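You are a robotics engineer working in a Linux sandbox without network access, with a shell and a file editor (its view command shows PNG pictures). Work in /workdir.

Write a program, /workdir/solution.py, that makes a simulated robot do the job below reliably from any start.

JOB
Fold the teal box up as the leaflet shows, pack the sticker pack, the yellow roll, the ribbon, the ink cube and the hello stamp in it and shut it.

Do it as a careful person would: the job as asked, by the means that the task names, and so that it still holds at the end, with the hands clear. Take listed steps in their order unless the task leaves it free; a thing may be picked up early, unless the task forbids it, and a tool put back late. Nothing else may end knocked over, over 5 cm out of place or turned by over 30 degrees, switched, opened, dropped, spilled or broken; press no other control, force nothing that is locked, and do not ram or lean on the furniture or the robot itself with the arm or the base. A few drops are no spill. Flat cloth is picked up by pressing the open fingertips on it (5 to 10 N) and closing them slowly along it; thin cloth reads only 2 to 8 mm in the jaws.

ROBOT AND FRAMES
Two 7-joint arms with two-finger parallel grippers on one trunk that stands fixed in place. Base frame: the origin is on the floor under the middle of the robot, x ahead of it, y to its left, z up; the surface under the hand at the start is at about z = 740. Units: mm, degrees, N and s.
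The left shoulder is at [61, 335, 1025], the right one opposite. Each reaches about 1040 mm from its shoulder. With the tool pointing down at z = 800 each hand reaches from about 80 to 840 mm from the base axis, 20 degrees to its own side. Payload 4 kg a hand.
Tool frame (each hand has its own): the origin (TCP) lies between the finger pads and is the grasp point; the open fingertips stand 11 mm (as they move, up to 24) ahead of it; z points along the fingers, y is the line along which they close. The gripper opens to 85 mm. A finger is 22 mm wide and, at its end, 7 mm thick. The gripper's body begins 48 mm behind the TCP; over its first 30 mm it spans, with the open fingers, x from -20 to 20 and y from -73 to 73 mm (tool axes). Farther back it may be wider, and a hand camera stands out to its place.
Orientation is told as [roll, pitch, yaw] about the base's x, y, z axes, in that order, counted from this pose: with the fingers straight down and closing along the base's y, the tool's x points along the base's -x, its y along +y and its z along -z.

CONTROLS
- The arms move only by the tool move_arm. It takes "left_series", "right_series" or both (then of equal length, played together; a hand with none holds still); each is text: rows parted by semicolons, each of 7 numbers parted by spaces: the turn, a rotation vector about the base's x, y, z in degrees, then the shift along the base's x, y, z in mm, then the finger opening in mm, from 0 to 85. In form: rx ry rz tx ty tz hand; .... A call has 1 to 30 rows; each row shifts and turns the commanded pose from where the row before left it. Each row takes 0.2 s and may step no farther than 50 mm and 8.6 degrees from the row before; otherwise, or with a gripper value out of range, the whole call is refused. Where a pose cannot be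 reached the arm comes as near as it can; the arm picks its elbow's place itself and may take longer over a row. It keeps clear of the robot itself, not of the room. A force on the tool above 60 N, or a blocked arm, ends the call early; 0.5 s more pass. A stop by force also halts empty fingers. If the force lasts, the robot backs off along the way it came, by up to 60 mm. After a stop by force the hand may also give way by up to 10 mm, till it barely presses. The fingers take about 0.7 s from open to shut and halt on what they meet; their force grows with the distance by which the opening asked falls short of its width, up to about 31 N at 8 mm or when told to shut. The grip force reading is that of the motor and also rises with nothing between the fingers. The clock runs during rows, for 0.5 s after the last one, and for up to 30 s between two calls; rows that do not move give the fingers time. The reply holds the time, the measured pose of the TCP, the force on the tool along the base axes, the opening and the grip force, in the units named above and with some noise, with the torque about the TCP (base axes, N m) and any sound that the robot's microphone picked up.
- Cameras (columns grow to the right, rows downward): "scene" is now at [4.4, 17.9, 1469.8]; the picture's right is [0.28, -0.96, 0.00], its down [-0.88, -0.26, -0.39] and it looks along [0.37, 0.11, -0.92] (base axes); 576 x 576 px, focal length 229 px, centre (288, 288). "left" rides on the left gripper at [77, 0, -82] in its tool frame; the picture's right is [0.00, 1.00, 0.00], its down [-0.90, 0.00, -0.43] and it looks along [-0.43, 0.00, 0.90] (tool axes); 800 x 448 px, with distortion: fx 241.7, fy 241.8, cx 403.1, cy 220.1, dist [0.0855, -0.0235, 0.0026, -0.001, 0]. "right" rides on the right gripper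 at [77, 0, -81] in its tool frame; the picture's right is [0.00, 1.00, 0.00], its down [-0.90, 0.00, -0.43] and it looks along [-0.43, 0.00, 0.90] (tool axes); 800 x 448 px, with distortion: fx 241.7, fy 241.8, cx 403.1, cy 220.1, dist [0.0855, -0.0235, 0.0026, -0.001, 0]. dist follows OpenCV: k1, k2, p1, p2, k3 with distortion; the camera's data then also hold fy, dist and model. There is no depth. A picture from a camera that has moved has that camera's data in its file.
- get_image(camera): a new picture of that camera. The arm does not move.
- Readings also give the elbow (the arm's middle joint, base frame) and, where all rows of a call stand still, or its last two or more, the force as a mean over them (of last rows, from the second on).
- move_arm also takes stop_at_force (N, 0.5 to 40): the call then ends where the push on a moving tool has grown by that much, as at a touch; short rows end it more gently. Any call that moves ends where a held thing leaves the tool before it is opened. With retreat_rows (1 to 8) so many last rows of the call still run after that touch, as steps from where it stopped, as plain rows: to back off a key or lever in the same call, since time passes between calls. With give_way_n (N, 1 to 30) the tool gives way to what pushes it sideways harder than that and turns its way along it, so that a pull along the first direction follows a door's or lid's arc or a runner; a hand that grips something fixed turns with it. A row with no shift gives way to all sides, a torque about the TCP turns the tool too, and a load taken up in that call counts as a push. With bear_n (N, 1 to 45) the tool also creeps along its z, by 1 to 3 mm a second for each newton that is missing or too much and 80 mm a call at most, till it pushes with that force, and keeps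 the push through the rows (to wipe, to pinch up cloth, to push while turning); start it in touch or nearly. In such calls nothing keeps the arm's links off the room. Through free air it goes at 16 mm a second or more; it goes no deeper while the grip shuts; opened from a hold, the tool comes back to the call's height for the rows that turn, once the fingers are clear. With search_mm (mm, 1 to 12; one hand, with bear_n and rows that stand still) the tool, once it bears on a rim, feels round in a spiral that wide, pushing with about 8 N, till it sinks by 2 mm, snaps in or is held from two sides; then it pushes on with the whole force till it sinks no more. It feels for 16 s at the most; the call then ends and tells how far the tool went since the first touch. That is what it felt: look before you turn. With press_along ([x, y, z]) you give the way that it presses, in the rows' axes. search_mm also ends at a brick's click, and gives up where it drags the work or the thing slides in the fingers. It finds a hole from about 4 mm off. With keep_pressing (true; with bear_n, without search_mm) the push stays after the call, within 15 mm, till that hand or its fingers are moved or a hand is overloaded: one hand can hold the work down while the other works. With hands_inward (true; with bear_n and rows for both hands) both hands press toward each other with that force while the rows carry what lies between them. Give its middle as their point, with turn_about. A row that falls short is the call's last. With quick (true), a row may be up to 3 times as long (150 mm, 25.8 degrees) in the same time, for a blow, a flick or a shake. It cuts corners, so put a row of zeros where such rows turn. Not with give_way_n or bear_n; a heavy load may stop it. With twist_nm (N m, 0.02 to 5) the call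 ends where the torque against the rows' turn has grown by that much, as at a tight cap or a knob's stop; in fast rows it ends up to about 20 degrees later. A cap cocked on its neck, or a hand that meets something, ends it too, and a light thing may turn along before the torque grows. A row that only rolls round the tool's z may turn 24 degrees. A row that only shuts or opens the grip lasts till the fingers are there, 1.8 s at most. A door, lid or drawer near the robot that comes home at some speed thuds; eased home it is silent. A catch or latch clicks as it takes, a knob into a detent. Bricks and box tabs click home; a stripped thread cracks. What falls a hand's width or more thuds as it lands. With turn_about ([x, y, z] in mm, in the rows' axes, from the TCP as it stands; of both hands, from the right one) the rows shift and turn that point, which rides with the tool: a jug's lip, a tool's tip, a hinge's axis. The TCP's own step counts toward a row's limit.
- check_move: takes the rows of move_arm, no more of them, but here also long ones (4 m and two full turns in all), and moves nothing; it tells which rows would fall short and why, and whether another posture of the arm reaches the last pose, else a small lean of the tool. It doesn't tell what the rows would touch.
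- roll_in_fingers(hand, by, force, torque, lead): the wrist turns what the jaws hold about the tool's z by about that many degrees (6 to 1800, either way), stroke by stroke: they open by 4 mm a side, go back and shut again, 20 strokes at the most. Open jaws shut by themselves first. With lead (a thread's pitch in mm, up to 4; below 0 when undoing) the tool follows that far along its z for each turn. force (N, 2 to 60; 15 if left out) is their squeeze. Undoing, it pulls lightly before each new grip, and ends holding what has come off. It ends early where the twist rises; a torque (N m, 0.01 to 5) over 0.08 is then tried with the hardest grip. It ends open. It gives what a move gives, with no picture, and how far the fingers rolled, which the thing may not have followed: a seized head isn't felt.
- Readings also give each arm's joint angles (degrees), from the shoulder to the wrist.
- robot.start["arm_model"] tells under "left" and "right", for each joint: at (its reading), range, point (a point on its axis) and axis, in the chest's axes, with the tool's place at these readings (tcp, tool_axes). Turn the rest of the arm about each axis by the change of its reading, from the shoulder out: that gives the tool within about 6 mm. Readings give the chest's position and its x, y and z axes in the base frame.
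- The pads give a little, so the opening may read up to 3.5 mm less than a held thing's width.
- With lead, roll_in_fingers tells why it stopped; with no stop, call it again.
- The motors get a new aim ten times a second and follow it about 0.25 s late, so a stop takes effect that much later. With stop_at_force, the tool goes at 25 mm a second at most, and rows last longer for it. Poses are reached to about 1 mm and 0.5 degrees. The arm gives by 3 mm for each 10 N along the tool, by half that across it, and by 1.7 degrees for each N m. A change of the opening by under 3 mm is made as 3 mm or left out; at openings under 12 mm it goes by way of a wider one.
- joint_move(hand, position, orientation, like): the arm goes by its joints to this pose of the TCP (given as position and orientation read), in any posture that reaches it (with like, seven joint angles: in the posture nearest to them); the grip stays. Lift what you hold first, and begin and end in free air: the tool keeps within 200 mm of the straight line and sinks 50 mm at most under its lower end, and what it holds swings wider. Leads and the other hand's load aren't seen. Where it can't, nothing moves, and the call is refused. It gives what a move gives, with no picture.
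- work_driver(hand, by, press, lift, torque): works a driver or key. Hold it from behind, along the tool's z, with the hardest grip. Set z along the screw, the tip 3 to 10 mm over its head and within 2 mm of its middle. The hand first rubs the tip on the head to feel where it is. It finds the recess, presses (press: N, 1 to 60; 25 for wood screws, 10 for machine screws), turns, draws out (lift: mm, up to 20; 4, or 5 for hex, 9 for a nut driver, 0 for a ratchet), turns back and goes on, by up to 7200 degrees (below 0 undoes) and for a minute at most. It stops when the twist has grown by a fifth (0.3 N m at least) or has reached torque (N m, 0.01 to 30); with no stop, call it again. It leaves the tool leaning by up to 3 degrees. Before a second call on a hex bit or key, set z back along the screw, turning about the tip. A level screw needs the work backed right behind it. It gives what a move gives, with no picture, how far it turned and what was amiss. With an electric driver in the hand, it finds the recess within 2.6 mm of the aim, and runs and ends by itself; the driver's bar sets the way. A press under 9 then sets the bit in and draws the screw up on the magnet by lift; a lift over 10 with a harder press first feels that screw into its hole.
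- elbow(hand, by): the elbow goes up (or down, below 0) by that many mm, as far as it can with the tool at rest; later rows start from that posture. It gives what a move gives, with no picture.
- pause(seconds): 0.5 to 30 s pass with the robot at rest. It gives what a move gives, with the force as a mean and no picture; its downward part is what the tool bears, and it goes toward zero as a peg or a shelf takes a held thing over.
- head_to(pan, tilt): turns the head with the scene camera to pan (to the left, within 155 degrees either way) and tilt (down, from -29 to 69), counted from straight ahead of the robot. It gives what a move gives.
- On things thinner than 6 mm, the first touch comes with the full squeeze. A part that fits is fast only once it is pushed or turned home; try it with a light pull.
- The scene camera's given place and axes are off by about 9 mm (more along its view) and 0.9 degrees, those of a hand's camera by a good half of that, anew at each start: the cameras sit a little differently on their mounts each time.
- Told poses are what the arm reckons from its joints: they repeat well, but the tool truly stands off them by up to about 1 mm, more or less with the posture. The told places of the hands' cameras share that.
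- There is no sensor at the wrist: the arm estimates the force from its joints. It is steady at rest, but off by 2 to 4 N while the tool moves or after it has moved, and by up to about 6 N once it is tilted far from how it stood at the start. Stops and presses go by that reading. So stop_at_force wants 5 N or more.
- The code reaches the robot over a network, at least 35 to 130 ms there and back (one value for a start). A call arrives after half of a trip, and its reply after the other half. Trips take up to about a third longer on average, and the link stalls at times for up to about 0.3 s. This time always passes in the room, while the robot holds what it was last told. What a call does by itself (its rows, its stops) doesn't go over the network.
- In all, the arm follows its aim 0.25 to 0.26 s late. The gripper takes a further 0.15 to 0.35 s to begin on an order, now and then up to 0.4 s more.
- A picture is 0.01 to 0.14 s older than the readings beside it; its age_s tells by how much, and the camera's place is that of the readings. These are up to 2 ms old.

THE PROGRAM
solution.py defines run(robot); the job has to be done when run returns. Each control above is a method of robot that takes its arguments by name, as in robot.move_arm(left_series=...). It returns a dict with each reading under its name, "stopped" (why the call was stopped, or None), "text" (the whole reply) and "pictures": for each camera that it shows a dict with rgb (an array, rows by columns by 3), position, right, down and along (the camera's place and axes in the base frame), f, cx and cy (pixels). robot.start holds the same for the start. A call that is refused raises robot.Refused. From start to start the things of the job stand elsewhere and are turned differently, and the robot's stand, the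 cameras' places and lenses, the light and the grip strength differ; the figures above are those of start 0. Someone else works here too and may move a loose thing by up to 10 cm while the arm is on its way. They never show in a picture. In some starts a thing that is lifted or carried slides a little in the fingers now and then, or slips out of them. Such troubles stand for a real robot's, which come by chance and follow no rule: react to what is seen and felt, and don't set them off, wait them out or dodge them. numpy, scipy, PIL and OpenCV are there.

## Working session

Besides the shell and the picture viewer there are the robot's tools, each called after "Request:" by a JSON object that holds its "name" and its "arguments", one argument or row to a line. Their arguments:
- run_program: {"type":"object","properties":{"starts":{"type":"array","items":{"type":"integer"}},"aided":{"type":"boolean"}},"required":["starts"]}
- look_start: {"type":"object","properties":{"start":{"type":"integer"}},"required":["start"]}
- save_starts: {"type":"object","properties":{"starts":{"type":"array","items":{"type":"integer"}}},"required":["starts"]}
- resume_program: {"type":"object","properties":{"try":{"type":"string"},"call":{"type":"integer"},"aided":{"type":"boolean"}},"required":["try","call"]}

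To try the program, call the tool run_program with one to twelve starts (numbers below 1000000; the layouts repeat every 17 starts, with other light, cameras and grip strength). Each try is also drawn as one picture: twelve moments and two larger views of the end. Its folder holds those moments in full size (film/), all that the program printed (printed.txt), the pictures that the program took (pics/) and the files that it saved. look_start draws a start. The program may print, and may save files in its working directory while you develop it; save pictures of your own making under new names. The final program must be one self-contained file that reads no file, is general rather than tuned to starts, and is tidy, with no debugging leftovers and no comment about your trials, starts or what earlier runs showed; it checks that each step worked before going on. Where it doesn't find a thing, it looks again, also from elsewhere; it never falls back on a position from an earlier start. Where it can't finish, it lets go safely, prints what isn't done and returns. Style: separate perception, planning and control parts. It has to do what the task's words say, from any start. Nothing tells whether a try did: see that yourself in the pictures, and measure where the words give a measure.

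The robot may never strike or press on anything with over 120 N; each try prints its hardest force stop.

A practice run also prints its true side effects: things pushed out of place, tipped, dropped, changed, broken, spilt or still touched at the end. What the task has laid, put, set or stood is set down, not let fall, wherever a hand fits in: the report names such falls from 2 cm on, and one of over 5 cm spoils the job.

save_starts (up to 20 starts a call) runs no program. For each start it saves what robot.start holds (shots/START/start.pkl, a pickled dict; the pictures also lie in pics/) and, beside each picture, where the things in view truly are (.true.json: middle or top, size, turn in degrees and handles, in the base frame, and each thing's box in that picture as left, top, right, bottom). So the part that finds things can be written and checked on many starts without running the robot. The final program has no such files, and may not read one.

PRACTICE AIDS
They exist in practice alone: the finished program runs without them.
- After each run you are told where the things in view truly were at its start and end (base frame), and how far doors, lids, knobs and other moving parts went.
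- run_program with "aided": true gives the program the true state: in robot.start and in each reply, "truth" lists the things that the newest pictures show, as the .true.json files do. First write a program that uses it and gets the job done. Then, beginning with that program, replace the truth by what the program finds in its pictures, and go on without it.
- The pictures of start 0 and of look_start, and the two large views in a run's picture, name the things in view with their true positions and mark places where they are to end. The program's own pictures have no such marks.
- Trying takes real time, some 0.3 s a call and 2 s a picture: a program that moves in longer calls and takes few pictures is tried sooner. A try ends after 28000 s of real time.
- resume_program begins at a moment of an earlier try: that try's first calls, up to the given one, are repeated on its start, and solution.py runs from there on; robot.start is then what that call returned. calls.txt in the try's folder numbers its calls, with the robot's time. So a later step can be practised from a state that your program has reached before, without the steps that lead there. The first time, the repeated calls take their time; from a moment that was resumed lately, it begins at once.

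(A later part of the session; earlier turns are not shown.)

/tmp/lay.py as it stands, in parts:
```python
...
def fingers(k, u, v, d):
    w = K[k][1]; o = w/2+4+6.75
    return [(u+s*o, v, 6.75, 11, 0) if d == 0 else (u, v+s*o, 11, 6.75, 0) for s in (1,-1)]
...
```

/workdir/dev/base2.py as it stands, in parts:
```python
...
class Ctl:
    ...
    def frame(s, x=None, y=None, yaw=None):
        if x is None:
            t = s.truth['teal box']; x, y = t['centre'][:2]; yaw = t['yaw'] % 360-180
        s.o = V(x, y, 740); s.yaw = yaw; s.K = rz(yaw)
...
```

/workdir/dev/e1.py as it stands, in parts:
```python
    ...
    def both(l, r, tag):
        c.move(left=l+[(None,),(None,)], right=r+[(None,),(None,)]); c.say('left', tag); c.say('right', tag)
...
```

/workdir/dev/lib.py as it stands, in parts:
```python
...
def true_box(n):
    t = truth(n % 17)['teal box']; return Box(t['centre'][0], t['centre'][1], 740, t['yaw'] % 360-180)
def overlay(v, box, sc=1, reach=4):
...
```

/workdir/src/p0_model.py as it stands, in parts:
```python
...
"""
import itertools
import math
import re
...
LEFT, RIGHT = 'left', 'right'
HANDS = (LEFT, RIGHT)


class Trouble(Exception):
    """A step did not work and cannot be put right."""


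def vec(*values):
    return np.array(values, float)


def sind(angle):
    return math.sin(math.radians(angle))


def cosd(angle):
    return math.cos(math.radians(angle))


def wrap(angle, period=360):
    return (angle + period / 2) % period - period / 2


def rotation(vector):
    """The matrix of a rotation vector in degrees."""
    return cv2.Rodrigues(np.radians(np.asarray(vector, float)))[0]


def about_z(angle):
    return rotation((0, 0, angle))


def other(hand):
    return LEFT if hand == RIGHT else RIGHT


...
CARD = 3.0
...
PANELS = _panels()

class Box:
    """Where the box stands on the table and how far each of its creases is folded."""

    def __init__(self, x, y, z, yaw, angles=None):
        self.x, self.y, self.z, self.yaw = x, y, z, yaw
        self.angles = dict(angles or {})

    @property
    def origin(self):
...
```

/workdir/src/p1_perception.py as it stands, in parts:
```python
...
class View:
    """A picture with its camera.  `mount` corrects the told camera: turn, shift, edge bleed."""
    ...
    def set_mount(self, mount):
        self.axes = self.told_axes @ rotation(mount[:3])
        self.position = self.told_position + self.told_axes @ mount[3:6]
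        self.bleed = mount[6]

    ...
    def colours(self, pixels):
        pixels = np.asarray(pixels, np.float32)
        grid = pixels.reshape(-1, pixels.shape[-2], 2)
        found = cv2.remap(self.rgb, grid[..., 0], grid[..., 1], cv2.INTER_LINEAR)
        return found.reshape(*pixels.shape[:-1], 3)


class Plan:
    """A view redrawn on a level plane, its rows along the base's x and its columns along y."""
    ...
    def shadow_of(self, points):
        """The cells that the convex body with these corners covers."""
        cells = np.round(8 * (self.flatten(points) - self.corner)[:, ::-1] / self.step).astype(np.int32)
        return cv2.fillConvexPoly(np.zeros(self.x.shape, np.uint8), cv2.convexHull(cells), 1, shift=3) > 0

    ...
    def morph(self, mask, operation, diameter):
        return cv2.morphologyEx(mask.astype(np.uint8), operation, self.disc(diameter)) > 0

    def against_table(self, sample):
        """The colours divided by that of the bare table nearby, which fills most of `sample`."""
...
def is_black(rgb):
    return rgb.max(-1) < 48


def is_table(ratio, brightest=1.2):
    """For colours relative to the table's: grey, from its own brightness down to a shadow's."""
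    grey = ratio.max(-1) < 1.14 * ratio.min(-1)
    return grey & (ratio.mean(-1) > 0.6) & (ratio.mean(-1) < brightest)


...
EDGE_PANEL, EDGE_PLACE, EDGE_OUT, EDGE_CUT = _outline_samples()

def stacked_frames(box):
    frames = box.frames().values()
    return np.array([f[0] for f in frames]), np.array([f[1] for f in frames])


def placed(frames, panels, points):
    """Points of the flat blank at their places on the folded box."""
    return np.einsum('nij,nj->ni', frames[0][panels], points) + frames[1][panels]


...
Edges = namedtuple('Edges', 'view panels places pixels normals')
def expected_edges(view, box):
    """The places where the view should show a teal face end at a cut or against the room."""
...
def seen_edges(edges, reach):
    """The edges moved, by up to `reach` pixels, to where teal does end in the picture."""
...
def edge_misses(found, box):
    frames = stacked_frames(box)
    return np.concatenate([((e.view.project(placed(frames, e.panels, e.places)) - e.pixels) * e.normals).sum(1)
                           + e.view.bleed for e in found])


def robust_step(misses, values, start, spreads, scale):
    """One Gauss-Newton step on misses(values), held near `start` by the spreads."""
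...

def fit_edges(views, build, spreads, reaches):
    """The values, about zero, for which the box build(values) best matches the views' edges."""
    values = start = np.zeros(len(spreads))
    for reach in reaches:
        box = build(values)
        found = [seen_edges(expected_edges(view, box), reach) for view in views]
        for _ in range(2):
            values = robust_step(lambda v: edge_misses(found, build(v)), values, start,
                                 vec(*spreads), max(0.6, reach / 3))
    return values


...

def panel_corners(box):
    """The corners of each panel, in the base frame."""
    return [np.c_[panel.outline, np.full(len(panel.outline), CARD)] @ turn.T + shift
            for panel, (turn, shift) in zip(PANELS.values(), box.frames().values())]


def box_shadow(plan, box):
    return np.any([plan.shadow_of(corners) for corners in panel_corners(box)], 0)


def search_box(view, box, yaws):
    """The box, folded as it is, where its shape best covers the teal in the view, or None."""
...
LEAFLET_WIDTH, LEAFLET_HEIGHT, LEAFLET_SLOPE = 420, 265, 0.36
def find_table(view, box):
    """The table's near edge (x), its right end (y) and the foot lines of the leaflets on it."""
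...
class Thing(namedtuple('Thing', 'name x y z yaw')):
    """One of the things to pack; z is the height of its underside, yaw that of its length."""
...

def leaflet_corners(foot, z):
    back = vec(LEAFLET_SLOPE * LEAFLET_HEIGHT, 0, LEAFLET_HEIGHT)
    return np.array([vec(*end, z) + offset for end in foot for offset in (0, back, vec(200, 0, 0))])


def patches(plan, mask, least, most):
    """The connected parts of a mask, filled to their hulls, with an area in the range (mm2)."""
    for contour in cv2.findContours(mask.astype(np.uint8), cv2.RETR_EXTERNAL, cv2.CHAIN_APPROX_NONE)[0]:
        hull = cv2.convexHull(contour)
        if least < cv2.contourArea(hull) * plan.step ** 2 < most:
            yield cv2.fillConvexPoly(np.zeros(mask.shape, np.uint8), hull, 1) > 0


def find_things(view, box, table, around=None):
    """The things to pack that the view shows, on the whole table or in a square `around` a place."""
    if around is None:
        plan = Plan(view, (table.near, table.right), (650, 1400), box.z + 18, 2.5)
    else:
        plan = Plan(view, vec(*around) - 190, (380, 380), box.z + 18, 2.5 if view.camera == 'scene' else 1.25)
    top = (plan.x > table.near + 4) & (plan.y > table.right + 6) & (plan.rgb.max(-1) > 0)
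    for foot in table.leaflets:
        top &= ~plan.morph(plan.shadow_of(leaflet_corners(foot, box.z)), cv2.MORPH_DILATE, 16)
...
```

```bash
cd /workdir; python3 - <<'EOF'
s = open('src/p0_model.py').read()
s = s.replace('''class Trouble(Exception):
    """A step did not work and cannot be put right."""
''', '''TABLE_TOP = 740.0


class Setback(Exception):
    """A try at a step went wrong; the step may be tried again."""


class Failure(Exception):
    """A step cannot be done."""
''').replace("HANDS = (LEFT, RIGHT)\n\n\nTABLE_TOP", "HANDS = (LEFT, RIGHT)\nTABLE_TOP")
a = s.index("class Box:")
s = s[:a] + '''class Box(namedtuple('Box', 'x y yaw angles on_lid', defaults=({}, False))):
    """Where the box is on the table and how far each crease is folded.

    With `on_lid`, the back wall and the lid lie on the table and the tray is tipped up instead.
    """

    @property
    def origin(self):
        return vec(self.x, self.y, TABLE_TOP)

    def moved(self, x, y, yaw):
        return self._replace(x=x, y=y, yaw=yaw)

    def folded(self, angles):
        return self._replace(angles={**self.angles, **angles})

    def angle(self, name):
        return self.angles.get(name, 0.0)

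    def to_base(self, points):
        return np.asarray(points, float) @ about_z(self.yaw).T + self.origin

    def from_base(self, points):
        return (np.asarray(points, float) - self.origin) @ about_z(self.yaw)

    def distance_to(self, box):
        """How far the box's front and back ends lie from those of another place, at most."""
        ends = [(0, 150, 0), (0, -200, 0)]
        return np.linalg.norm(self.to_base(ends) - box.to_base(ends), axis=1).max()

    def frames(self):
        """For each panel, the turn and the shift that take it from the flat blank to its place."""
        def hinged(frame, panel, angle):
            fold, point = rotation(vec(*panel.axis) * angle), vec(*panel.point, CARD / 2)
            return frame[0] @ fold, frame[0] @ (point - fold @ point) + frame[1]

        frames = {'base': hinged((about_z(self.yaw), self.origin), PANELS['back'], -self.angle('back') * self.on_lid)}
        for name, panel in PANELS.items():
            if panel.parent:
                frames[name] = hinged(frames[panel.parent], panel, self.angle(name))
        return np.array([f[0] for f in frames.values()]), np.array([f[1] for f in frames.values()])
'''
s = s.replace("import itertools\n", "")
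open('src/p0_model.py', 'w').write(s)

s = open('src/p1_perception.py').read()
s = s.replace('''def stacked_frames(box):
    frames = box.frames().values()
    return np.array([f[0] for f in frames]), np.array([f[1] for f in frames])


''', '').replace("stacked_frames(box)", "box.frames()").replace("box.z", "TABLE_TOP")
s = s.replace("for panel, (turn, shift) in zip(PANELS.values(), box.frames().values())]", "for panel, turn, shift in zip(PANELS.values(), *box.frames())]")
s = s.replace("def leaflet_corners(foot, z):", "def leaflet_corners(foot):").replace("vec(*end, z) + offset", "vec(*end, TABLE_TOP) + offset").replace("leaflet_corners(foot, TABLE_TOP)", "leaflet_corners(foot)")
s = s.replace("def find_things(view, box, table, around=None):", "def find_things(view, table, around=None):")
a = s.index("def fit_edges("); b = s.index("def panel_corners(")
s = s[:a] + '''def fit_edges(views, build, spreads, reaches, unsure=()):
    """The values, about zero, for which the box build(values) best matches the views' edges.

    The edges of the panels named in `unsure` are left out.
    """
    values = start = np.zeros(len(spreads))
    sure = np.array([name not in unsure for name in PANELS])
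    for reach in reaches:
        box, found = build(values), []
        for view in views:
            edges = expected_edges(view, box)
            found.append(seen_edges(Edges(view, *(part[sure[edges.panels]] for part in edges[1:])), reach))
        for _ in range(2):
            values = robust_step(lambda v: edge_misses(found, build(v)), values, start,
                                 vec(*spreads), max(0.6, reach / 3))
    return values


def calibrate(views, box):
    """The place of the flat blank and the mounts of the views' cameras, fitted together."""
    cameras = sorted({view.camera for view in views})

    def mounts(values):
        return {camera: values[3 + 7 * i:10 + 7 * i] for i, camera in enumerate(cameras)}

    def build(values):
        for view in views:
            view.set_mount(mounts(values)[view.camera])
        return box.moved(*(vec(*box[:3]) + values[:3]))

    spreads = [20, 20, 4]
    for camera in cameras:
        spreads += [0.8, 0.8, 0.8, 6, 6, 9, 0.2] if camera == 'scene' else [0.6, 0.6, 0.6, 4, 4, 6, 0.3]
    values = fit_edges(views, build, spreads, (36, 26, 18, 12, 8, 5, 3, 2, 2))
    return build(values), mounts(values)


def edge_counts(views, box):
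    """How many of the box's edge points the views show in place, and how many they should."""
    found = expected = 0
    for view in views:
        edges = expected_edges(view, box)
        if len(edges.pixels):
            found += len(seen_edges(edges, 2).pixels)
            expected += (~is_black(view.colours(edges.pixels - 2 * edges.normals))).sum()
    return found, expected


def agreement(views, box):
    found, expected = edge_counts(views, box)
    return found / (expected + 15)


def refine_box(views, box, reaches, unsure=()):
    names = [name for name, angle in box.angles.items() if abs(angle) > 2 and name not in unsure]

    def build(values):
        angles = {name: box.angle(name) + change for name, change in zip(names, values[3:])}
        return box.moved(*(vec(*box[:3]) + values[:3])).folded(angles)

    return build(fit_edges(views, build, [4, 4, 1.5] + [3] * len(names), reaches, unsure))


def measure_box(views, box, choices=()):
    """The box as the views show it; `choices` lists angles that the last step may have left."""
    unsure = set()
    for name, panel in PANELS.items():
        if panel.parent in unsure or any(name in angles for angles in choices):
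            unsure.add(name)
    if box.on_lid and 'back' in unsure:
        unsure = set(PANELS) - {'back', 'lid', 'flap', 'far wing', 'near wing'}

    def support(candidate):
        found, expected = edge_counts(views, candidate)
        return found - 0.25 * expected

    box = refine_box(views, box, (12, 7, 4), unsure)
    box = max([box.folded(angles) for angles in choices] or [box], key=support)
    return refine_box(views, box, (4, 3, 2))


''' + s[b:]
s = s.replace('''        unsure = set(PANELS) - {'back', 'lid', 'flap', 'far wing', 'near wing'}''', '''        unsure = set(PANELS) - {'lid', 'flap', 'far wing', 'near wing'}''')
s += '''

def find_clutter(view, box, table, things):
    """Whatever else is on the table, as points with a guess of its height."""
    plan = Plan(view, (table.near + 12, table.right + 12), (480, 1300), TABLE_TOP, 5)
    known = [leaflet_corners(foot) for foot in table.leaflets] + [thing.corners() for thing in things]
    known = np.any([box_shadow(plan, box)] + [plan.shadow_of(corners) for corners in known], 0)
    free = ~plan.morph(known, cv2.MORPH_DILATE, 20)
    clutter = plan.morph(free & ~is_table(plan.against_table(free), 1.5), cv2.MORPH_OPEN, 10)
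    points = [np.zeros((0, 3))]
    for patch in patches(plan, clutter, 300, 25000):
        height = 32 if patch.sum() * plan.step ** 2 < 2500 else 130
        points.append(np.c_[plan.x[patch], plan.y[patch], np.full(patch.sum(), TABLE_TOP + height)][::3])
    return np.vstack(points)
'''
open('src/p1_perception.py', 'w').write(s)
s = open('dev/lib.py').read()
s = s.replace("t['centre'][1], 740, t['yaw']", "t['centre'][1], t['yaw']")
open('dev/lib.py', 'w').write(s)
EOF
cat > src/p2_planning.py <<'EOF'


# ======================================================================================
# Planning
# ======================================================================================
# A pose holds the TCP, the attitude (yaw, lean toward +u, lean toward +v) and the opening, in
# the box frame.  A part that is None stays as it is.

Pose = namedtuple('Pose', 'position attitude width', defaults=(None, None, None))
STILL = Pose()
POINTING_DOWN = np.diag([-1.0, 1.0, -1.0])
SHOULDERS = {LEFT: vec(61, 335, 1025), RIGHT: vec(61, -335, 1025)}
SIGNS = {LEFT: 1, RIGHT: -1}
WRIST_BEHIND_TCP = 310


def tool_axes(attitude):
    yaw, lean_u, lean_v = attitude
    return rotation((-lean_v, lean_u, 0)) @ about_z(yaw) @ POINTING_DOWN


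def attitude_of(axes, about_yaw):
    """The attitude of these tool axes, with the yaw within half a turn of `about_yaw`."""
    up = -axes[:, 2]
    leans = math.degrees(math.acos(np.clip(up[2], -1, 1))) * up[:2] / max(np.linalg.norm(up[:2]), 1e-9)
    roll = tool_axes((0, *leans)).T @ axes
    return vec(about_yaw + wrap(-math.degrees(math.atan2(roll[1, 0], roll[0, 0])) - about_yaw), *leans)


def turned(attitude, angle):
    return vec(attitude[0] + angle, *(about_z(angle)[:2, :2] @ attitude[1:]))


def arm_to(hand, position, attitude):
    """The distance and the bearing from the shoulder to the wrist for a pose in the base frame."""
    arm = position - WRIST_BEHIND_TCP * tool_axes(attitude)[:, 2] - SHOULDERS[hand]
    return np.linalg.norm(arm), math.degrees(math.atan2(arm[1], arm[0]))


def within_reach(hand, box, pose):
    attitude = turned(vec(*pose.attitude), box.yaw)
    distance, bearing = arm_to(hand, box.to_base(pose.position), attitude)
    return 258 < distance < 712 and 30 < SIGNS[hand] * (attitude[0] - bearing) < 310


def tip_ahead(width):
    """How far the fingertips stand ahead of the TCP; they swing on 57.5 mm links."""
    return math.sqrt(57.5 ** 2 - (width / 2 - 5.5) ** 2) - 33


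def finger_points(width):
    tip = tip_ahead(width)
    pads = [(x, s * (width / 2 + 7), tip - up) for x in (-11, 11) for s in (-1, 1) for up in range(0, 38, 2)]
    backs = [(x, s * (width / 2 + 13.5), tip - up) for x in (-7.5, 7.5) for s in (-1, 1) for up in range(6, 38, 2)]
    return np.array(pads + backs)


def tips_at(point, attitude, width=0):
    """The middle of the fingertips over a point and their lowest corner at its height."""
    axes = tool_axes(attitude)
    position = vec(*point) - axes[:, 2] * tip_ahead(width)
    position[2] = point[2] - (finger_points(width) @ axes[2]).min()
    return Pose(position, attitude, width)


def pad_at(point, attitude, facing, width):
    """The lower edge of the pad that faces a direction at a point."""
    axes = tool_axes(attitude)
    edge = vec(0, -np.sign(axes[:, 1] @ facing) * width / 2, tip_ahead(width))
    return Pose(vec(*point) - axes @ edge, attitude, width)


def above(pose, z):
    return pose._replace(position=vec(*pose.position[:2], z))


def nudged(pose, *shift):
    return pose._replace(position=pose.position + vec(*shift))


# ---- folding -------------------------------------------------------------------------

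class FlatFold:
    """A panel that lies flat and is raised by its free edge with one pad of an open hand.

    The pad butts against the edge and prises it up by friction until the crease gives.  Then it
    sweeps the panel well past its place, since the card springs back.  All along the hand leans
    `away` from the hand that holds the card down.
    """

    def __init__(self, name, hand, hinge, out, length, yaw, away, leans, sweep, least, slide=0):
        self.name, self.hand, self.length, self.yaw, self.leans = name, hand, length, yaw, leans
        self.hinge, self.out, self.away = vec(*hinge, 0), vec(*out, 0), vec(*away, 0)
        self.sweep, self.least, self.slide = sweep, least, slide

    def at(self, distance, z, lean=12, progress=0):
        aside = np.interp(progress, (0, 1), self.leans)
        point = self.hinge + distance * self.out + progress * self.slide * self.away + vec(0, 0, z + 11 * sind(aside))
        return pad_at(point, (self.yaw, *(lean * self.out + aside * self.away)[:2]), -self.out, 60)

    def ready(self):
        return self.at(self.length + 7, 12, 6)

    def pushing(self, depth):
        return self.at(self.length - depth, -2, 6)

    def prising(self, depth):
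        """Up to 40 degrees with the push kept on, then back out."""
        lead = 1.5 - 2.5 * self.out[0]

        def pose(angle, depth, lead):
            radius = self.length - depth
            return self.at(radius * cosd(angle) - lead * sind(angle),
                           0.6 + radius * sind(angle) + lead * cosd(angle), 6)

        up = [pose(angle, depth, lead) for angle in range(0, 41, 4)]
        down = [pose(30, depth - 4, lead - 2), pose(22, depth - 5, lead / 2 - 2),
                pose(16, depth - 6, lead / 2 - 3), pose(16, -4, 0)]
        return up + [STILL] * 2, down

    def lifting(self):
        rise = [self.at(self.length * cosd(a) - 8, max(2.8, self.length * sind(a) - 7))
                for a in (15, 20, 25, 32, 40, 50, 60)]
        return [self.at(self.length + 5, 2.5), self.at(self.length - 8, 2.5)] + rise

    def on_arc(self, angle):
        radius = self.length - 8
        return self.at(radius * cosd(angle) + 2 * sind(angle), 1.5 + radius * sind(angle) - 2 * cosd(angle),
                       progress=np.clip((angle - 60) / 50, 0, 1))

    def sweeping(self, top):
        return [self.on_arc(angle) for angle in (*range(70, top, 8), top)]

    def leaving(self, top):
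        rest = 0.5 * top
        out = self.at(self.length * cosd(rest - 25) + 6, self.length - 6, progress=1)
        return [self.on_arc(angle) for angle in range(top - 12, int(rest) + 10, -12)] + [out, above(out, 100)]

    def choices(self):
        return [{self.name: angle} for angle in range(0, 121, 4)]


class EarFold:
    """An ear of a standing side, swept round into the tray with the shut fingers."""

    def __init__(self, side, end, hand, attitude, sweep, least):
        self.name, self.hand, self.attitude, self.sweep, self.least = f'{side} {end} ear', hand, attitude, sweep, least
        self.su, self.sv = (1 if side == 'far' else -1), (1 if end == 'front' else -1)
        self.hinge = vec(88.5 * self.su, PANELS[self.name].point[1], 0)
        self.radius = 40 if end == 'front' else 35

    def at(self, angle, gap=0):
        along = vec(-self.su * sind(angle), self.sv * cosd(angle), 0)
        normal = vec(-self.su * cosd(angle), -self.sv * sind(angle), 0)
        pose = tips_at(self.hinge + self.radius * along + vec(0, 0, 22), self.attitude)
        points = pose.position + finger_points(0) @ tool_axes(self.attitude).T
        return nudged(pose, *(-normal * (((points[points[:, 2] < 45] - self.hinge) @ normal).max() + CARD / 2 + gap)))

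    def ready(self):
        return self.at(-34, 7)

    def sweeping(self, top):
        return [self.at(angle) for angle in (*range(-20, top, 15), top)]

    def leaving(self, top):
        out = self.at(72, 4)
        return [self.at(angle) for angle in range(top - 15, 75, -15)] + [out, above(out, 100)]

    def choices(self):
        return [{self.name: angle} for angle in range(-44, 121, 4)]


Hold = namedtuple('Hold', 'hand pose')
HOLD_FRONT = Hold(LEFT, tips_at((0, 45, 4), (90, 0, 30)))
HOLD_BACK = Hold(RIGHT, tips_at((0, -45, 4), (-180, 0, -30)))
HOLD_BACK_WALL = Hold(RIGHT, tips_at((0, -106, 4), (-180, 0, -33)))
HOLD_LID = Hold(LEFT, tips_at((-4, -172, 4), (180, 0, 30)))

SIDES = {
    'far': (FlatFold('far side', RIGHT, (86, 0), (1, 0), 45, -270, (0, -1), (0, 15), 172, 76, 30), HOLD_FRONT),
    'near': (FlatFold('near side', LEFT, (-86, 2), (-1, 0), 45, 90, (0, 1), (8, 18), 172, 76, 30), HOLD_BACK),
}
EARS = (
    (EarFold('far', 'back', RIGHT, (-270, 0, -15), 168, 85), HOLD_FRONT),
    (EarFold('near', 'back', RIGHT, (-270, 15, -15), 168, 85), HOLD_FRONT),
    (EarFold('far', 'front', LEFT, (180, -10, 20), 155, 78), HOLD_BACK),
    (EarFold('near', 'front', LEFT, (180, 0, 15), 155, 78), HOLD_BACK),
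)
LID_FOLDS = (
    FlatFold('near wing', RIGHT, (-81, -214), (-1, 0), 38, -270, (0, -1), (12, 18), 168, 92),
    FlatFold('far wing', RIGHT, (81, -214), (1, 0), 38, -270, (0, -1), (12, 18), 168, 92),
    FlatFold('flap', RIGHT, (38, -277), (0, -1), 39, -180, (1, 0), (4, 12), 102, 45),
)

FRONT_EDGE = FlatFold('inner', LEFT, (0, 126.5), (0, 1), 48.5, 180, (1, 0), (0, 0), None, None)
FRONT_CURLED = {'front': 43, 'rim': 41, 'inner': 14}
FRONT_LOCKED = {'front': 89.5, 'rim': 81.5, 'inner': 97.5}


def outer_pad(v, z, lean, width=60):
    return pad_at((0, v, z), (180, 0, lean), (0, -1, 0), width)


def inner_pad(v, z, lean, width):
    return pad_at((0, v, z), (180, 0, lean), (0, 1, 0), width)


def curling_path():
    """Pushes the free edge of the front wall up and over, so that its three creases give."""
    up = ((181, 2.5), (168, 2.5), (165, 12), (159, 24), (148, 39), (135, 51))
    over = ((118, 56), (102, 57), (86, 55), (72, 51), (62, 46), (58, 41))
    back = ((69, 56), (86, 62), (102, 65), (119, 64), (140, 60), (146, 62))
    return [[outer_pad(v, z, 12) for v, z in part] for part in (up, over, back)]


def roller(front, rim, inner, lean, width, distance, gap=0):
    """The back of the inner finger on the inner wall, with the three creases at these angles."""
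    def way(angle):
        return vec(cosd(angle), sind(angle))

    slope = front + rim + inner
    off = CARD / 2 + gap + 7 * max(0, sind(180 - lean - slope))
    point = vec(81, CARD / 2) + 45.5 * way(front) + 7 * way(front + rim) + distance * way(slope) + off * way(slope - 90)
    return inner_pad(*point, lean, width)


def rolling_path():
    """Stands the front wall up and tucks the inner wall down, till both lie between the pads."""
    over = ((58, 38, 8, 20, 48, 20), (76, 45, 10, 20, 48, 20), (90, 56, 12, 20, 48, 23),
            (92, 76, 15, 18, 48, 28), (90, 92, 18, 12, 45, 32))
    down = [inner_pad(v, z, 0, 83 - v) for v, z in ((42, 26), (47, 18), (53, 11), (58, 7))]
    return roller(40, 30, 2, 20, 48, 24, gap=9), [roller(*state) for state in over], down


def front_choices():
    cracked = [{'front': a, 'rim': b, 'inner': c} for a in (0, 8) for b in (0, 8, 16) for c in (0, 8, 16)]
    curled = [{'front': a, 'rim': b, 'inner': c} for a in (28, 36, 43, 50, 57) for b in (33, 41, 52) for c in (14, 35, 58)]
    return cracked + curled + [FRONT_LOCKED]


def tray_lifter(angle, push):
    """The shut fingertips against the front wall, with the tray tipped up by an angle."""
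    normal, up = vec(0, cosd(angle), sind(angle)), vec(0, -sind(angle), cosd(angle))
    point, attitude = vec(0, -81, CARD / 2) + (163.5 - push) * normal + 22 * up, (90, 0, 35 - angle / 9)
    axes = tool_axes(attitude)
    position = point - axes[:, 2] * tip_ahead(0)
    return Pose(position - normal * ((position + finger_points(0) @ axes.T - point) @ normal).min(), attitude, 0)


def on_rim(angle, lean, down=0, yaw=260):
    """The shut fingertips on top of the front wall, with the tray tipped up by an angle."""
    v, z = vec(-81, CARD / 2) + 160 * vec(cosd(angle), sind(angle)) + 46.5 * vec(-sind(angle), cosd(angle))
    return tips_at((0, v - 11 * cosd(lean), z - down), (yaw, 0, lean))


def lid_point(back, lid, distance, out):
    """A point on the lid's middle line, `out` above its middle plane."""
    along, normal = vec(0, -cosd(back + lid), sind(back + lid)), vec(0, -sind(back + lid), -cosd(back + lid))
    return vec(0, -81 - 45 * cosd(back), CARD / 2 + 45 * sind(back)) + distance * along + out * normal


def lid_pusher(back, lid, distance, lean, gap=0):
    """The wide open hand with the back of its front fingertip on the lid."""
    attitude, tip = (-180, 0, -lean), tip_ahead(85)
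    axes, normal = tool_axes(attitude), vec(0, -sind(back + lid), -cosd(back + lid))
    finger = np.array([(0, -42.5, tip), (0, -49.5, tip), (0, -56, tip - 6)]) @ axes.T
    position = lid_point(back, lid, distance, CARD / 2 + gap) - finger[1]
    return Pose(position - normal * ((finger - finger[1]) @ normal).min(), attitude, 85)


def braced_pusher(lid, gap=0):
    """The front fingertip on the lid while the rear pad keeps the back wall upright."""
    pose = lid_pusher(90, lid, 85, 98 - lid, gap)
    rear = pose.position + tool_axes(pose.attitude) @ vec(0, 42.5, tip_ahead(85))
    return lid_pusher(90, lid, 85 + (-82.8 - rear[1]) / sind(lid), 98 - lid, gap)


def lid_path(back, lid):
    """From beside the open lid to half shut."""
    start = lid_pusher(back - 2, lid - 2, 140, 38, gap=14) if lid < 20 else lid_pusher(back - 2, lid - 2, 100, 40, gap=20)
    rising = [lid_pusher(b, lid, np.interp(b, (74, 85, 90), (142, 130, 115)) if lid < 20 else 100, 39)
              for b in (*range(int(back), 88, 6), 90)]
    closing = [lid_pusher(90, a, max(88, 115 - 1.2 * a), 40) for a in range(int(lid) + 5, 50, 5)]
    return start, rising + closing + [braced_pusher(52)]


def flap_pusher(lid, flap):
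    """The shut fingertips against the flap's outside, but no lower than the top of the box."""
    slope = lid + flap
    point = lid_point(90, lid, 151, 0) + vec(0, 29 * sind(slope) - CARD / 2 * cosd(slope), 29 * cosd(slope) + CARD / 2 * sind(slope))
    return tips_at((0, point[1] + 11.5, max(52, point[2])), (260, 0, 2))


# ---- where to work -------------------------------------------------------------------

def foot_near(table, y0, y1):
    """The least x of a leaflet's foot between two values of y."""
    points = [point for foot in table.leaflets for point in np.linspace(*foot, 30) if y0 <= point[1] <= y1]
    return min([point[0] for point in points], default=np.inf)


def first_side(box, table):
    """The side with more room at its edge, from the leaflet behind or the table's edge in front."""
    far, near = box.to_base([(131, 0, 0), (-131, 0, 0)])
    far_room = foot_near(table, far[1] - 130, far[1] + 60) - far[0] - 42
    return 'far' if far_room > min(20, near[0] - table.near - 22) else 'near'


def work_place(box, table, things, front_room):
    """A place within both arms' reach that leaves `front_room` (u, v pairs) free of the things."""
    y = -240.0
    x = min(max(425, table.near + 152), foot_near(table, y - 330, y + 150) - 180)
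    for thing in things:
        for point in thing.outline():
            y = min([y] + [point[1] - v for u, v in front_room if abs(point[0] - x) < u + 8])
    return box.moved(x, max(y, table.right + 341), 0)


ROOM_TO_FOLD = ((20, 208), (90, 188), (150, 150))
ROOM_TO_TIP = ((20, 125), (95, 100))


def sliding_path(box, goal, grip, obstacles):
    """Places through which the box is slid by its point `grip` with the least rubbing on things."""
    outline = box.from_base(np.vstack(panel_corners(box)))
    outline = np.vstack([np.linspace(a, b, 8) for a, b in zip(outline, np.roll(outline, -1, 0))])

    def clearance_along(path):
        gaps = []
        for a, b in zip([box] + path, path):
            for share in np.linspace(0.1, 1, 10):
                yaw = a.yaw + share * (b.yaw - a.yaw)
                held = (1 - share) * a.to_base(grip) + share * b.to_base(grip)
                points = (outline - grip) @ about_z(yaw).T + held
                gaps.append(np.linalg.norm(points[:, None, :2] - obstacles[:, :2], axis=2).min(initial=15))
        return sum(gaps) / len(gaps) + min(gaps)

    backed_off = [[box.moved(*box.to_base((0, -back, 0))[:2], box.yaw), goal] for back in (25, 50)]
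    return max([[goal]] + backed_off, key=lambda path: clearance_along(path) - 0.5 * len(path))


# ---- packing -------------------------------------------------------------------------

Slot = namedtuple('Slot', 'u v yaw')
SLOTS = {
    'hello stamp': Slot(-45, 33, 0),
    'ink cube': Slot(3, 32, 0),
    'ribbon': Slot(47, 23, 0),
    'sticker pack': Slot(-35, -27, 90),
    'yellow roll': Slot(36, -37, 90),
}
FLOOR = (-73, 73), (-70, 66)
Transfer = namedtuple('Transfer', 'hand grasp place')


def in_slot(name, slot, box):
    return Thing(name, *box.to_base((slot.u, slot.v, CARD)), box.yaw + slot.yaw)


def is_packed(thing, box):
    """Whether the thing lies on the floor of the tray, clear of where the wings and the flap go."""
    points = box.from_base(thing.corners())
    return all(low <= points[:, k].min() and points[:, k].max() <= high for k, (low, high) in enumerate(FLOOR))


def thing_points(thing):
    outline = thing.outline()
    if not thing.kind.round:
        outline = np.vstack([np.linspace(a, b, 10) for a, b in zip(outline, np.roll(outline, -1, 0))])
    middle = vec(thing.x, thing.y)
    points = np.vstack([outline, (outline[::2] + middle) / 2, middle])
    return np.c_[points, np.full(len(points), thing.z + thing.kind.height)]


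def leaflet_points(table):
    points = [vec(*point, TABLE_TOP) + vec(LEAFLET_SLOPE * height + behind, 0, height)
              for foot in table.leaflets for point in np.linspace(*foot, 36)
              for height in np.linspace(10, LEAFLET_HEIGHT, 9) for behind in (-6, 40 * (height > 250))]
    return np.array(points).reshape(-1, 3)


def box_points(box):
    points = np.vstack([placed(box.frames(), EDGE_PANEL, EDGE_PLACE + vec(0, 0, face)) for face in (0, CARD)])
    return points[points[:, 2] > TABLE_TOP + 25]


def gripper_points(width):
    """The outline of the hand, level by level, in its tool frame."""
    def block(x0, x1, y0, y1, up):
        corners = np.array([(x0, y0), (x1, y0), (x1, y1), (x0, y1)])
        sides = [np.linspace(a, b, 2 + int(np.abs(b - a).max() / (4 if up < 10 else 12)))
                 for a, b in zip(corners, np.roll(corners, -1, 0))]
        return [(x, y, tip_ahead(width) - up) for x, y in np.vstack(sides)]

    half, knuckle, points = width / 2, 63 + 15 * width / 85, []
    for s in (1, -1):
        points += block(-11, 11, s * half, s * (half + 7), 0) + block(-8, 8, s * half, s * (half + 13.5), 6)
        points += block(-14, 14, s * half, s * (half + 21), 42) + block(-19, 19, s * half, s * knuckle, 52)
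    points += block(-42, 42, -30, 30, 90) + block(-57, 105, -22, 22, 95) + block(-47, 90, -55, 55, 155)
    return np.array(points)


def clearance(pose, obstacles, most=30):
    """The least level distance from the hand, coming down to a pose, to anything that high."""
    points = pose.position + gripper_points(pose.width) @ tool_axes(pose.attitude).T
    near = obstacles[np.linalg.norm(obstacles[:, :2] - pose.position[:2], axis=1) < 170]
    gaps = np.linalg.norm(points[:, None, :2] - near[:, :2], axis=2)
    return gaps[points[:, None, 2] < near[:, 2] + 3].min(initial=most)


def grip_pose(thing, box, attitude, play):
    """The hand round a thing's upper part, with `play` between each pad and the thing."""
    point = box.from_base((thing.x, thing.y, thing.z + max(6, thing.kind.height - 13)))
    return tips_at(point, attitude, thing.kind.width)._replace(width=thing.kind.width + 2 * play)


def plan_transfer(thing, slot, box, obstacles):
    """The hand and the poses with which a thing is best taken and set in its slot, or None."""
    obstacles = box.from_base(obstacles)
    target, kind = in_slot(thing.name, slot, box), thing.kind
    period = 15 if kind.round else 90 if kind.length == kind.width else 180
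    best, found = 1.0, None
    for hand, lean in ((LEFT, 0), (LEFT, 12), (RIGHT, 0), (RIGHT, -12)):
        places = [grip_pose(target, box, vec(yaw, 0, lean), 4) for yaw in slot.yaw + np.arange(-360, 361, 180)]
        places = [(clearance(pose, obstacles), pose) for pose in places if within_reach(hand, box, above(pose, 90))]
        for yaw in wrap(thing.yaw - box.yaw, period) + np.arange(-360, 361, period):
            for (room, place), play in ((p, play) for p in places for play in (11, 6)):
                grasp = grip_pose(thing, box, turned(place.attitude, yaw - place.attitude[0]), play)
                if not all(within_reach(hand, box, pose) for pose in (grasp, above(grasp, 130))):
                    continue
                score = min(clearance(grasp, obstacles, 20), 5 * room) + play / 2 - 4 \
                    - abs(yaw - place.attitude[0]) / 90 - abs(lean) / 6 - 5 * (hand == RIGHT)
                if score > best:
                    best, found = score, Transfer(hand, grasp, place)
        if best > 14:
            break
    return found


def way_out(pose, box, table):
    """The pose drawn back toward the robot till the hand can turn freely of the leaflets."""
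    point = box.to_base(pose.position)
    point[0] = min(point[0], foot_near(table, point[1] - 260, point[1] + 130) - 115)
    return pose._replace(position=box.from_base(point))


def carrying_path(transfer, box, table):
    """Low over the table, then just over the wall."""
    grasp, place = transfer.grasp._replace(width=None), transfer.place._replace(width=None)
    high = nudged(place, 0, 0, 52)
    path = [nudged(grasp, 0, 0, 36)]
    path.append(way_out(path[0], box, table))
    shares = np.linspace(0, 1, 30)[:, None]
    line = path[1].position * (1 - shares) + above(high, path[1].position[2]).position * shares
    clear = np.flatnonzero(line[:, 1] > 170)
    if len(clear):
        share = shares[clear[-1]]
        path.append(Pose(line[clear[-1]], grasp.attitude * (1 - share) + place.attitude * share))
    if min(pose.position[1] for pose in path) < 150:
        path = [above(pose, high.position[2]) for pose in path]
    return path + [above(path[-1], high.position[2]), high]
EOF
cat > src/p3_control.py <<'EOF'


# ======================================================================================
# Control
# ======================================================================================

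class Arms:
    """Moves the two hands through poses that are given in the frame of `box`."""

    def __init__(self, robot):
        self.robot, self.reading = robot, robot.start
        self.box = Box(0, 0, 0)
        self.aims = {}
        for hand in HANDS:
            position = vec(*self.reading[hand + '_position'])
            bearing = arm_to(hand, position, (0, 0, 0))[1]
            yaw = bearing + SIGNS[hand] * (170 - self.reading[hand + '_joint angles'][6])
            self.aims[hand] = Pose(position, vec(yaw, 0, 0), min(85.0, self.width(hand)))
            self.take_measured(hand)

    def width(self, hand):
        return self.reading[hand + '_width']

    def force(self, hand):
        return vec(*self.reading[hand + '_ft_force']) @ about_z(self.box.yaw)

    def aim(self, hand):
        aim = self.aims[hand]
        return Pose(self.box.from_base(aim.position), turned(aim.attitude, -self.box.yaw))

    def take_measured(self, hand):
        axes = Rotation.from_euler('xyz', self.reading[hand + '_orientation'], degrees=True).as_matrix()
        self.aims[hand] = self.aims[hand]._replace(
            position=vec(*self.reading[hand + '_position']),
            attitude=attitude_of(axes @ POINTING_DOWN, self.aims[hand].attitude[0]))

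    def _rows(self, hand, poses, step):
        rows, last = [], self.aims[hand]
        for pose in poses:
            position = last.position if pose.position is None else self.box.to_base(pose.position)
            attitude = last.attitude if pose.attitude is None else turned(vec(*pose.attitude), self.box.yaw)
            width = last.width if pose.width is None else float(np.clip(pose.width, 0, 85))
            count = math.ceil(max(1, np.linalg.norm(position - last.position) / step,
                                  np.linalg.norm(attitude - last.attitude) / 7.5))
            rows += [Pose(p, a, width) for p, a in zip(np.linspace(last.position, position, count + 1)[1:],
                                                       np.linspace(last.attitude, attitude, count + 1)[1:])]
            last = rows[-1]
        return rows

    def _series(self, hand, rows):
        texts = []
        for row in rows:
            last, self.aims[hand] = self.aims[hand], row
            turn = Rotation.from_matrix(tool_axes(row.attitude) @ tool_axes(last.attitude).T).as_rotvec(degrees=True)
            texts.append(' '.join(f'{value:.3f}' for value in (*turn, *(row.position - last.position), row.width)))
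        return ';'.join(texts)

    def move(self, paths, step=45, carrying=False, **options):
        """Plays the hands' paths together.  Returns whether a touch ended it, if one was asked for."""
        rows = {hand: self._rows(hand, paths.get(hand, ()), step) for hand in HANDS}
        count = max(map(len, rows.values()))
        for hand in HANDS:
            rows[hand] += (rows[hand][-1:] or [self.aims[hand]]) * (count - len(rows[hand]))
        done = 0
        while done < count:
            before = dict(self.aims)
            series = {hand + '_series': self._series(hand, rows[hand][done:done + 30]) for hand in HANDS}
            try:
                self.reading = self.robot.move_arm(**series, **options)
            except self.robot.Refused as refusal:
                self.aims = before
                raise Setback(f'a move was refused: {refusal}')
            stop = self.reading['stopped'] or ''
            short = 'out of reach' in self.reading['text']
            if not stop and not short:
                done += 30
                continue
            row = re.search(r'row (\d+)', stop or self.reading['text'])
            done += int(row.group(1)) - 1 if row else 0
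            for hand in HANDS:
                self.aims[hand] = rows[hand][min(done, count - 1)]
                self.take_measured(hand)
            if 'held thing left' in stop and not carrying:
                continue
            if 'stop_at_force' in options and 'held thing left' not in stop and not short:
                return True
            raise Setback(stop or 'a pose was out of reach')
        return False

    def go(self, hand, *poses, **options):
        return self.move({hand: poses}, **options)

    def shift(self, hand, *shift, wait=0, **options):
        return self.go(hand, nudged(self.aim(hand), *shift), *[STILL] * wait, **options)

    def settle(self, hand, *poses, **options):
        """Ends in free air and takes up the small lag of the arm there."""
        self.go(hand, *poses, STILL, STILL, **options)
        self.aims[hand] = self.aims[hand]._replace(position=vec(*self.reading[hand + '_position']))

    def press(self, hand, force):
        """From just above the card, presses straight down on it."""
        free = self.force(hand)
        self.shift(hand, 0, 0, -13, wait=2, step=4)
        for _ in range(4):
            felt = self.force(hand) - free
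            aside = np.where(np.abs(felt[:2]) > 4, felt[:2], 0)
            if felt[2] > force - 3 and not aside.any():
                break
            self.shift(hand, *np.clip(aside / 2, -5, 5), -np.clip((force - felt[2]) / 2, -3, 9), wait=2, step=4)
        if (self.force(hand) - free)[2] < 0.6 * force:
            raise Setback('the card is not held down')


class Job:
    """The steps of the job.  Each is looked at afterwards and tried again if it did not work."""

    TRIES = 4

    def __init__(self, robot):
        self.robot, self.arms = robot, Arms(robot)
        self.mounts, self.things, self.packed = {}, {}, {}
        self.table = self.clutter = self.hold = None

    @property
    def box(self):
        return self.arms.box

    @box.setter
    def box(self, box):
        self.arms.box = box

    # ---- looking ---------------------------------------------------------------------

    def view(self, camera):
        return View(camera, self.robot.get_image(camera=camera)['pictures'][camera], self.mounts.get(camera))

    def scene_views(self):
        """The scene from the head as it is, then turned to other sides."""
        yield self.view('scene')
        for pan, tilt in ((0, 62), (-25, 60), (25, 60), (0, 62)):
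            self.robot.head_to(pan=pan, tilt=tilt)
            yield self.view('scene')

    def lookout(self, v, z, yaw):
        """A pose over the box's middle line from which to look down, with a yaw in the base frame."""
        point = self.box.to_base((0, v, z))
        point[0] = max(330, min(point[0], foot_near(self.table, -1000, 1000) - 125))
        return Pose(self.box.from_base(point), (yaw - self.box.yaw, 0, 0), 0)

    def survey(self):
        """Finds the blank, calibrates the cameras on it and maps the table."""
        for scene in self.scene_views():
            box = search_box(scene, Box(450, -200, 0), range(-180, 180, 12))
            if box is None:
                continue
            self.box = search_box(scene, box, box.yaw + np.arange(-8, 9, 2))
            self.table = find_table(scene, self.box)
            if abs(self.box.yaw) > 60 or self.box.y > 50:
                raise Failure('the blank lies where the arms cannot work on it')
            views = [scene]
            for left_yaw, right_yaw, z in ((250, -90, 140), (180, -180, 100), (90, -265, 160)):
                self.arms.move({LEFT: [self.lookout(150, z, left_yaw), STILL],
                                RIGHT: [self.lookout(-170, z, right_yaw), STILL]})
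                views += [self.view(hand) for hand in HANDS]
            box, mounts = calibrate(views, self.box)
            if min(agreement([view], box) for view in views) > 0.3:
                self.box, self.mounts = box, mounts
                self.table = find_table(scene, box)
                self.things = find_things(scene, self.table)
                self.clutter = find_clutter(scene, box, self.table, self.things.values())
                return
            self.stand_aside()
        raise Failure('the blank was not found')

    def measure(self, cameras=HANDS, choices=()):
        views = [self.view(camera) for camera in cameras]
        box = measure_box(views, self.box, choices)
        if agreement(views, box) < 0.3:
            raise Setback('the box is not where it was')
        self.box = box

    def find_box_again(self, choices):
        """Looks at the box from above and, if it has moved far, seeks it with the head."""
        scenes = self.scene_views()
        while True:
            self.travel({LEFT: self.lookout(150, 200, 180), RIGHT: self.lookout(-170, 200, -180)}, 200)
            try:
                return self.measure(choices=choices)
            except Setback:
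                self.stand_aside()
                scene = next(scenes, None)
                if scene is None:
                    raise Failure('the box was lost from sight')
                box = search_box(scene, self.box, self.box.yaw + np.arange(-40, 41, 4))
                self.box = refine_box([scene], box, (6, 4, 2)) if box else self.box

    # ---- moving about ----------------------------------------------------------------

    def let_go(self):
        if self.hold:
            hand, self.hold = self.hold.hand, None
            self.arms.go(hand, above(self.arms.aim(hand), 36), step=8)

    def travel(self, targets, height):
        """Lifts the hands and takes them above their target poses."""
        if self.hold and self.hold.hand in targets:
            self.let_go()
        lifts = {hand: above(self.arms.aim(hand), height) for hand in targets
                 if self.arms.aim(hand).position[2] < height - 1}
        self.arms.move({hand: [pose] for hand, pose in lifts.items()})
        self.arms.move({hand: [above(pose, height), STILL] for hand, pose in targets.items()})

    def stand_aside(self):
        """Takes both hands up and out of the head's view of the table."""
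        places = {LEFT: (400, 330, 0), RIGHT: (400, -520, 0)}
        self.travel({hand: Pose(self.box.from_base(place), (SIGNS[hand] * 180 - self.box.yaw, 0, 0))
                     for hand, place in places.items()}, 260)

    def achieve(self, what, done, act, choices=()):
        """Acts until the box is seen to be as it should."""
        for attempt in range(self.TRIES):
            if done():
                return
            try:
                act(attempt)
                self.measure(choices=choices)
            except Setback as setback:
                print(f'{what}: {setback}')
                self.recover(choices)
        if not done():
            raise Failure(f'{what} did not work')

    def recover(self, choices):
        for _ in range(self.TRIES):
            try:
                self.release()
                return self.find_box_again(choices)
            except Setback as setback:
                print(f'drawing back: {setback}')
        raise Failure('the hands cannot draw back')

    def release(self):
        """Opens a hand that pinches something, then lifts both."""
        self.let_go()
        arms = self.arms
        arms.move({hand: [Pose(width=arms.width(hand) + 12)] * 4 for hand in HANDS
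                   if arms.width(hand) > arms.aims[hand].width + 1.5})
        arms.move({hand: [above(arms.aim(hand), max(150, arms.aim(hand).position[2]))] for hand in HANDS}, step=20)

    def get_set(self, hand, start, hold, height=105):
        """One hand above `start` and the other holding the card down, on a fresh look at the box."""
        for _ in range(self.TRIES):
            box = self.box
            self.travel({hand: start, **({} if self.hold is hold else {hold.hand: hold.pose})}, height)
            if self.hold is hold:
                return
            self.measure()
            if box.distance_to(self.box) < 10:
                box = self.box
                self.arms.go(hold.hand, above(hold.pose, 50))
                self.arms.settle(hold.hand, hold.pose._replace(position=hold.pose.position + vec(0, 0, 3)), step=12)
                self.hold = hold
                self.arms.press(hold.hand, 36)
                self.measure([hand])
                if box.distance_to(self.box) < 10:
                    return
                self.let_go()
        raise Setback('the box does not stay in place')

    # ---- folding ---------------------------------------------------------------------

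    def crack(self, fold, force):
        """Prises a flat panel up until its crease gives."""
        arms, hand, helper = self.arms, fold.hand, other(fold.hand)
        arms.go(hand, above(fold.ready(), 50))
        arms.settle(hand, fold.ready(), step=15)
        free, depth = arms.force(hand), 14
        arms.go(hand, fold.pushing(-7), fold.pushing(4), step=4)
        arms.move({hand: [fold.pushing(depth), STILL, STILL], helper: [nudged(arms.aim(helper), *(8 * fold.out))]}, step=3)
        missing = force - (arms.force(hand) - free) @ fold.out
        if missing > 1.5:
            depth += min(7, missing / 1.1)
            arms.go(hand, fold.pushing(depth), STILL, step=3)
        up, down = fold.prising(depth)
        arms.go(hand, *up, step=3)
        arms.move({hand: down, helper: [nudged(arms.aim(helper), *(-8 * fold.out))]}, step=4)

    def fold_flat(self, fold, hold, height=105):
        def act(attempt):
            self.get_set(fold.hand, fold.ready(), hold, height)
            if self.box.angle(fold.name) < 6:
                self.crack(fold, 19 + 3 * attempt)
            else:
                self.arms.settle(fold.hand, above(fold.ready(), 50), fold.ready(), step=15)
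            top = fold.sweep + 2 * attempt * (self.box.angle(fold.name) > 30)
            self.arms.go(fold.hand, *fold.lifting(), step=5)
            self.arms.go(fold.hand, *fold.sweeping(top), *[STILL] * (15 if top > 120 else 2))
            self.arms.go(fold.hand, *fold.leaving(top), step=14)

        self.achieve(f'folding the {fold.name}', lambda: self.box.angle(fold.name) >= fold.least, act, fold.choices())

    def fold_side(self, side):
        fold, hold = SIDES[side]
        self.fold_flat(fold, hold)
        self.box = self.box.folded({f'{side} {end} ear': -28 for end in ('front', 'back')})

    def fold_ear(self, ear, hold):
        def act(attempt):
            self.get_set(ear.hand, ear.ready(), hold)
            top = ear.sweep + 3 * attempt
            self.arms.settle(ear.hand, ear.ready(), step=25)
            self.arms.go(ear.hand, *ear.sweeping(top), *[STILL] * 15)
            self.arms.go(ear.hand, *ear.leaving(top))

        self.achieve(f'folding the {ear.name}', lambda: self.box.angle(ear.name) >= ear.least, act, ear.choices())

    def slide_box(self, goal, hand, grip):
        """Pinches a standing wall and slides the box over the table."""
        def act(_):
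            if self.hold is None or self.hold.hand == hand:
                self.travel({hand: grip, other(hand): self.lookout(-SIGNS[hand] * 170, 0, -SIGNS[hand] * 180)}, 105)
            self.arms.go(hand, above(grip, 100), STILL, STILL)
            self.arms.go(hand, grip, step=20)
            self.arms.go(hand, *[Pose(width=0)] * 4)
            if not 1.2 < self.arms.width(hand) < 14:
                raise Setback('the wall is not between the fingers')
            watch = Pose(vec(0, -SIGNS[hand] * 170, 0), self.arms.aim(other(hand)).attitude * vec(1, 0, 0))
            self.travel({other(hand): watch}, 150)
            obstacles = np.vstack([leaflet_points(self.table)[::18], self.clutter,
                                   *map(thing_points, self.things.values())])
            for place in sliding_path(self.box, self.box.moved(*goal[:3]), grip.position, obstacles):
                self.box = place
                self.arms.move({hand: [grip._replace(width=None), STILL], other(hand): [above(watch, 150)]}, step=15)
            self.arms.go(hand, *[Pose(width=grip.width)] * 3, above(grip, 105), step=25)

        self.achieve('sliding the box', lambda: self.box.distance_to(goal) < 12, act)

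    def fold_sides(self):
        """Raises one side, slides the blank by it to where there is room, raises the other."""
        first = first_side(self.box, self.table)
        self.fold_side(first)
        fold = SIDES[first][0]
        grip = tips_at(fold.hinge + 2 * fold.out + 20 * fold.away + vec(0, 0, 15), (fold.yaw, *(10 * fold.away[:2])), 45)
        self.slide_box(work_place(self.box, self.table, self.things.values(), ROOM_TO_FOLD), fold.hand, grip)
        self.fold_side('near' if first == 'far' else 'far')

    def fold_ears(self):
        for ear, hold in EARS:
            self.fold_ear(ear, hold)

    def curl_front(self):
        def act(attempt):
            self.get_set(LEFT, FRONT_EDGE.ready(), HOLD_BACK, 125)
            if sum(map(self.box.angle, FRONT_CURLED)) < 10:
                self.crack(FRONT_EDGE, 19 + 3 * attempt)
            else:
                self.arms.settle(LEFT, FRONT_EDGE.ready(), step=15)
            up, over, back = curling_path()
            self.arms.go(LEFT, *up, step=5)
            self.arms.go(LEFT, *over, *[STILL] * 6, step=8)
            self.arms.go(LEFT, *back, above(back[-1], 125), step=12)

        self.achieve('raising the front wall', lambda: min(self.box.angle('front'), self.box.angle('rim')) > 27,
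                     act, front_choices())

    def roll_front(self):
        """Rolls the inner wall over the ears and presses its tabs into their slots."""
        def act(_):
            start, over, down = rolling_path()
            self.get_set(LEFT, start, HOLD_BACK, 125)
            self.arms.settle(LEFT, start, step=20)
            self.arms.go(LEFT, *over, STILL, STILL, step=8)
            for pose in down:
                self.arms.go(LEFT, pose, STILL, STILL, step=5)
            for width in (17, 10, 0):
                self.arms.go(LEFT, outer_pad(83, 9, 0, width), *[STILL] * 4, step=4)
            upright = self.arms.width(LEFT) < 12
            self.arms.go(LEFT, *[Pose(width=22 if upright else 50)] * 3)
            self.arms.go(LEFT, above(self.arms.aim(LEFT), 85 if upright else 125), step=20)
            if upright:
                rim = tips_at((0, 70, 60), (180, 0, 0))
                self.arms.settle(LEFT, rim, STILL, STILL)
                self.arms.go(LEFT, nudged(rim, 0, 0, -22), STILL, STILL, step=4)
                self.arms.go(LEFT, rim, above(rim, 125), step=20)

        self.achieve('locking the front wall', lambda: self.box.angle('front') > 82 and self.box.angle('inner') > 85,
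                     act, front_choices())

    def fold_front(self):
        self.curl_front()
        self.roll_front()

    def crease_back(self):
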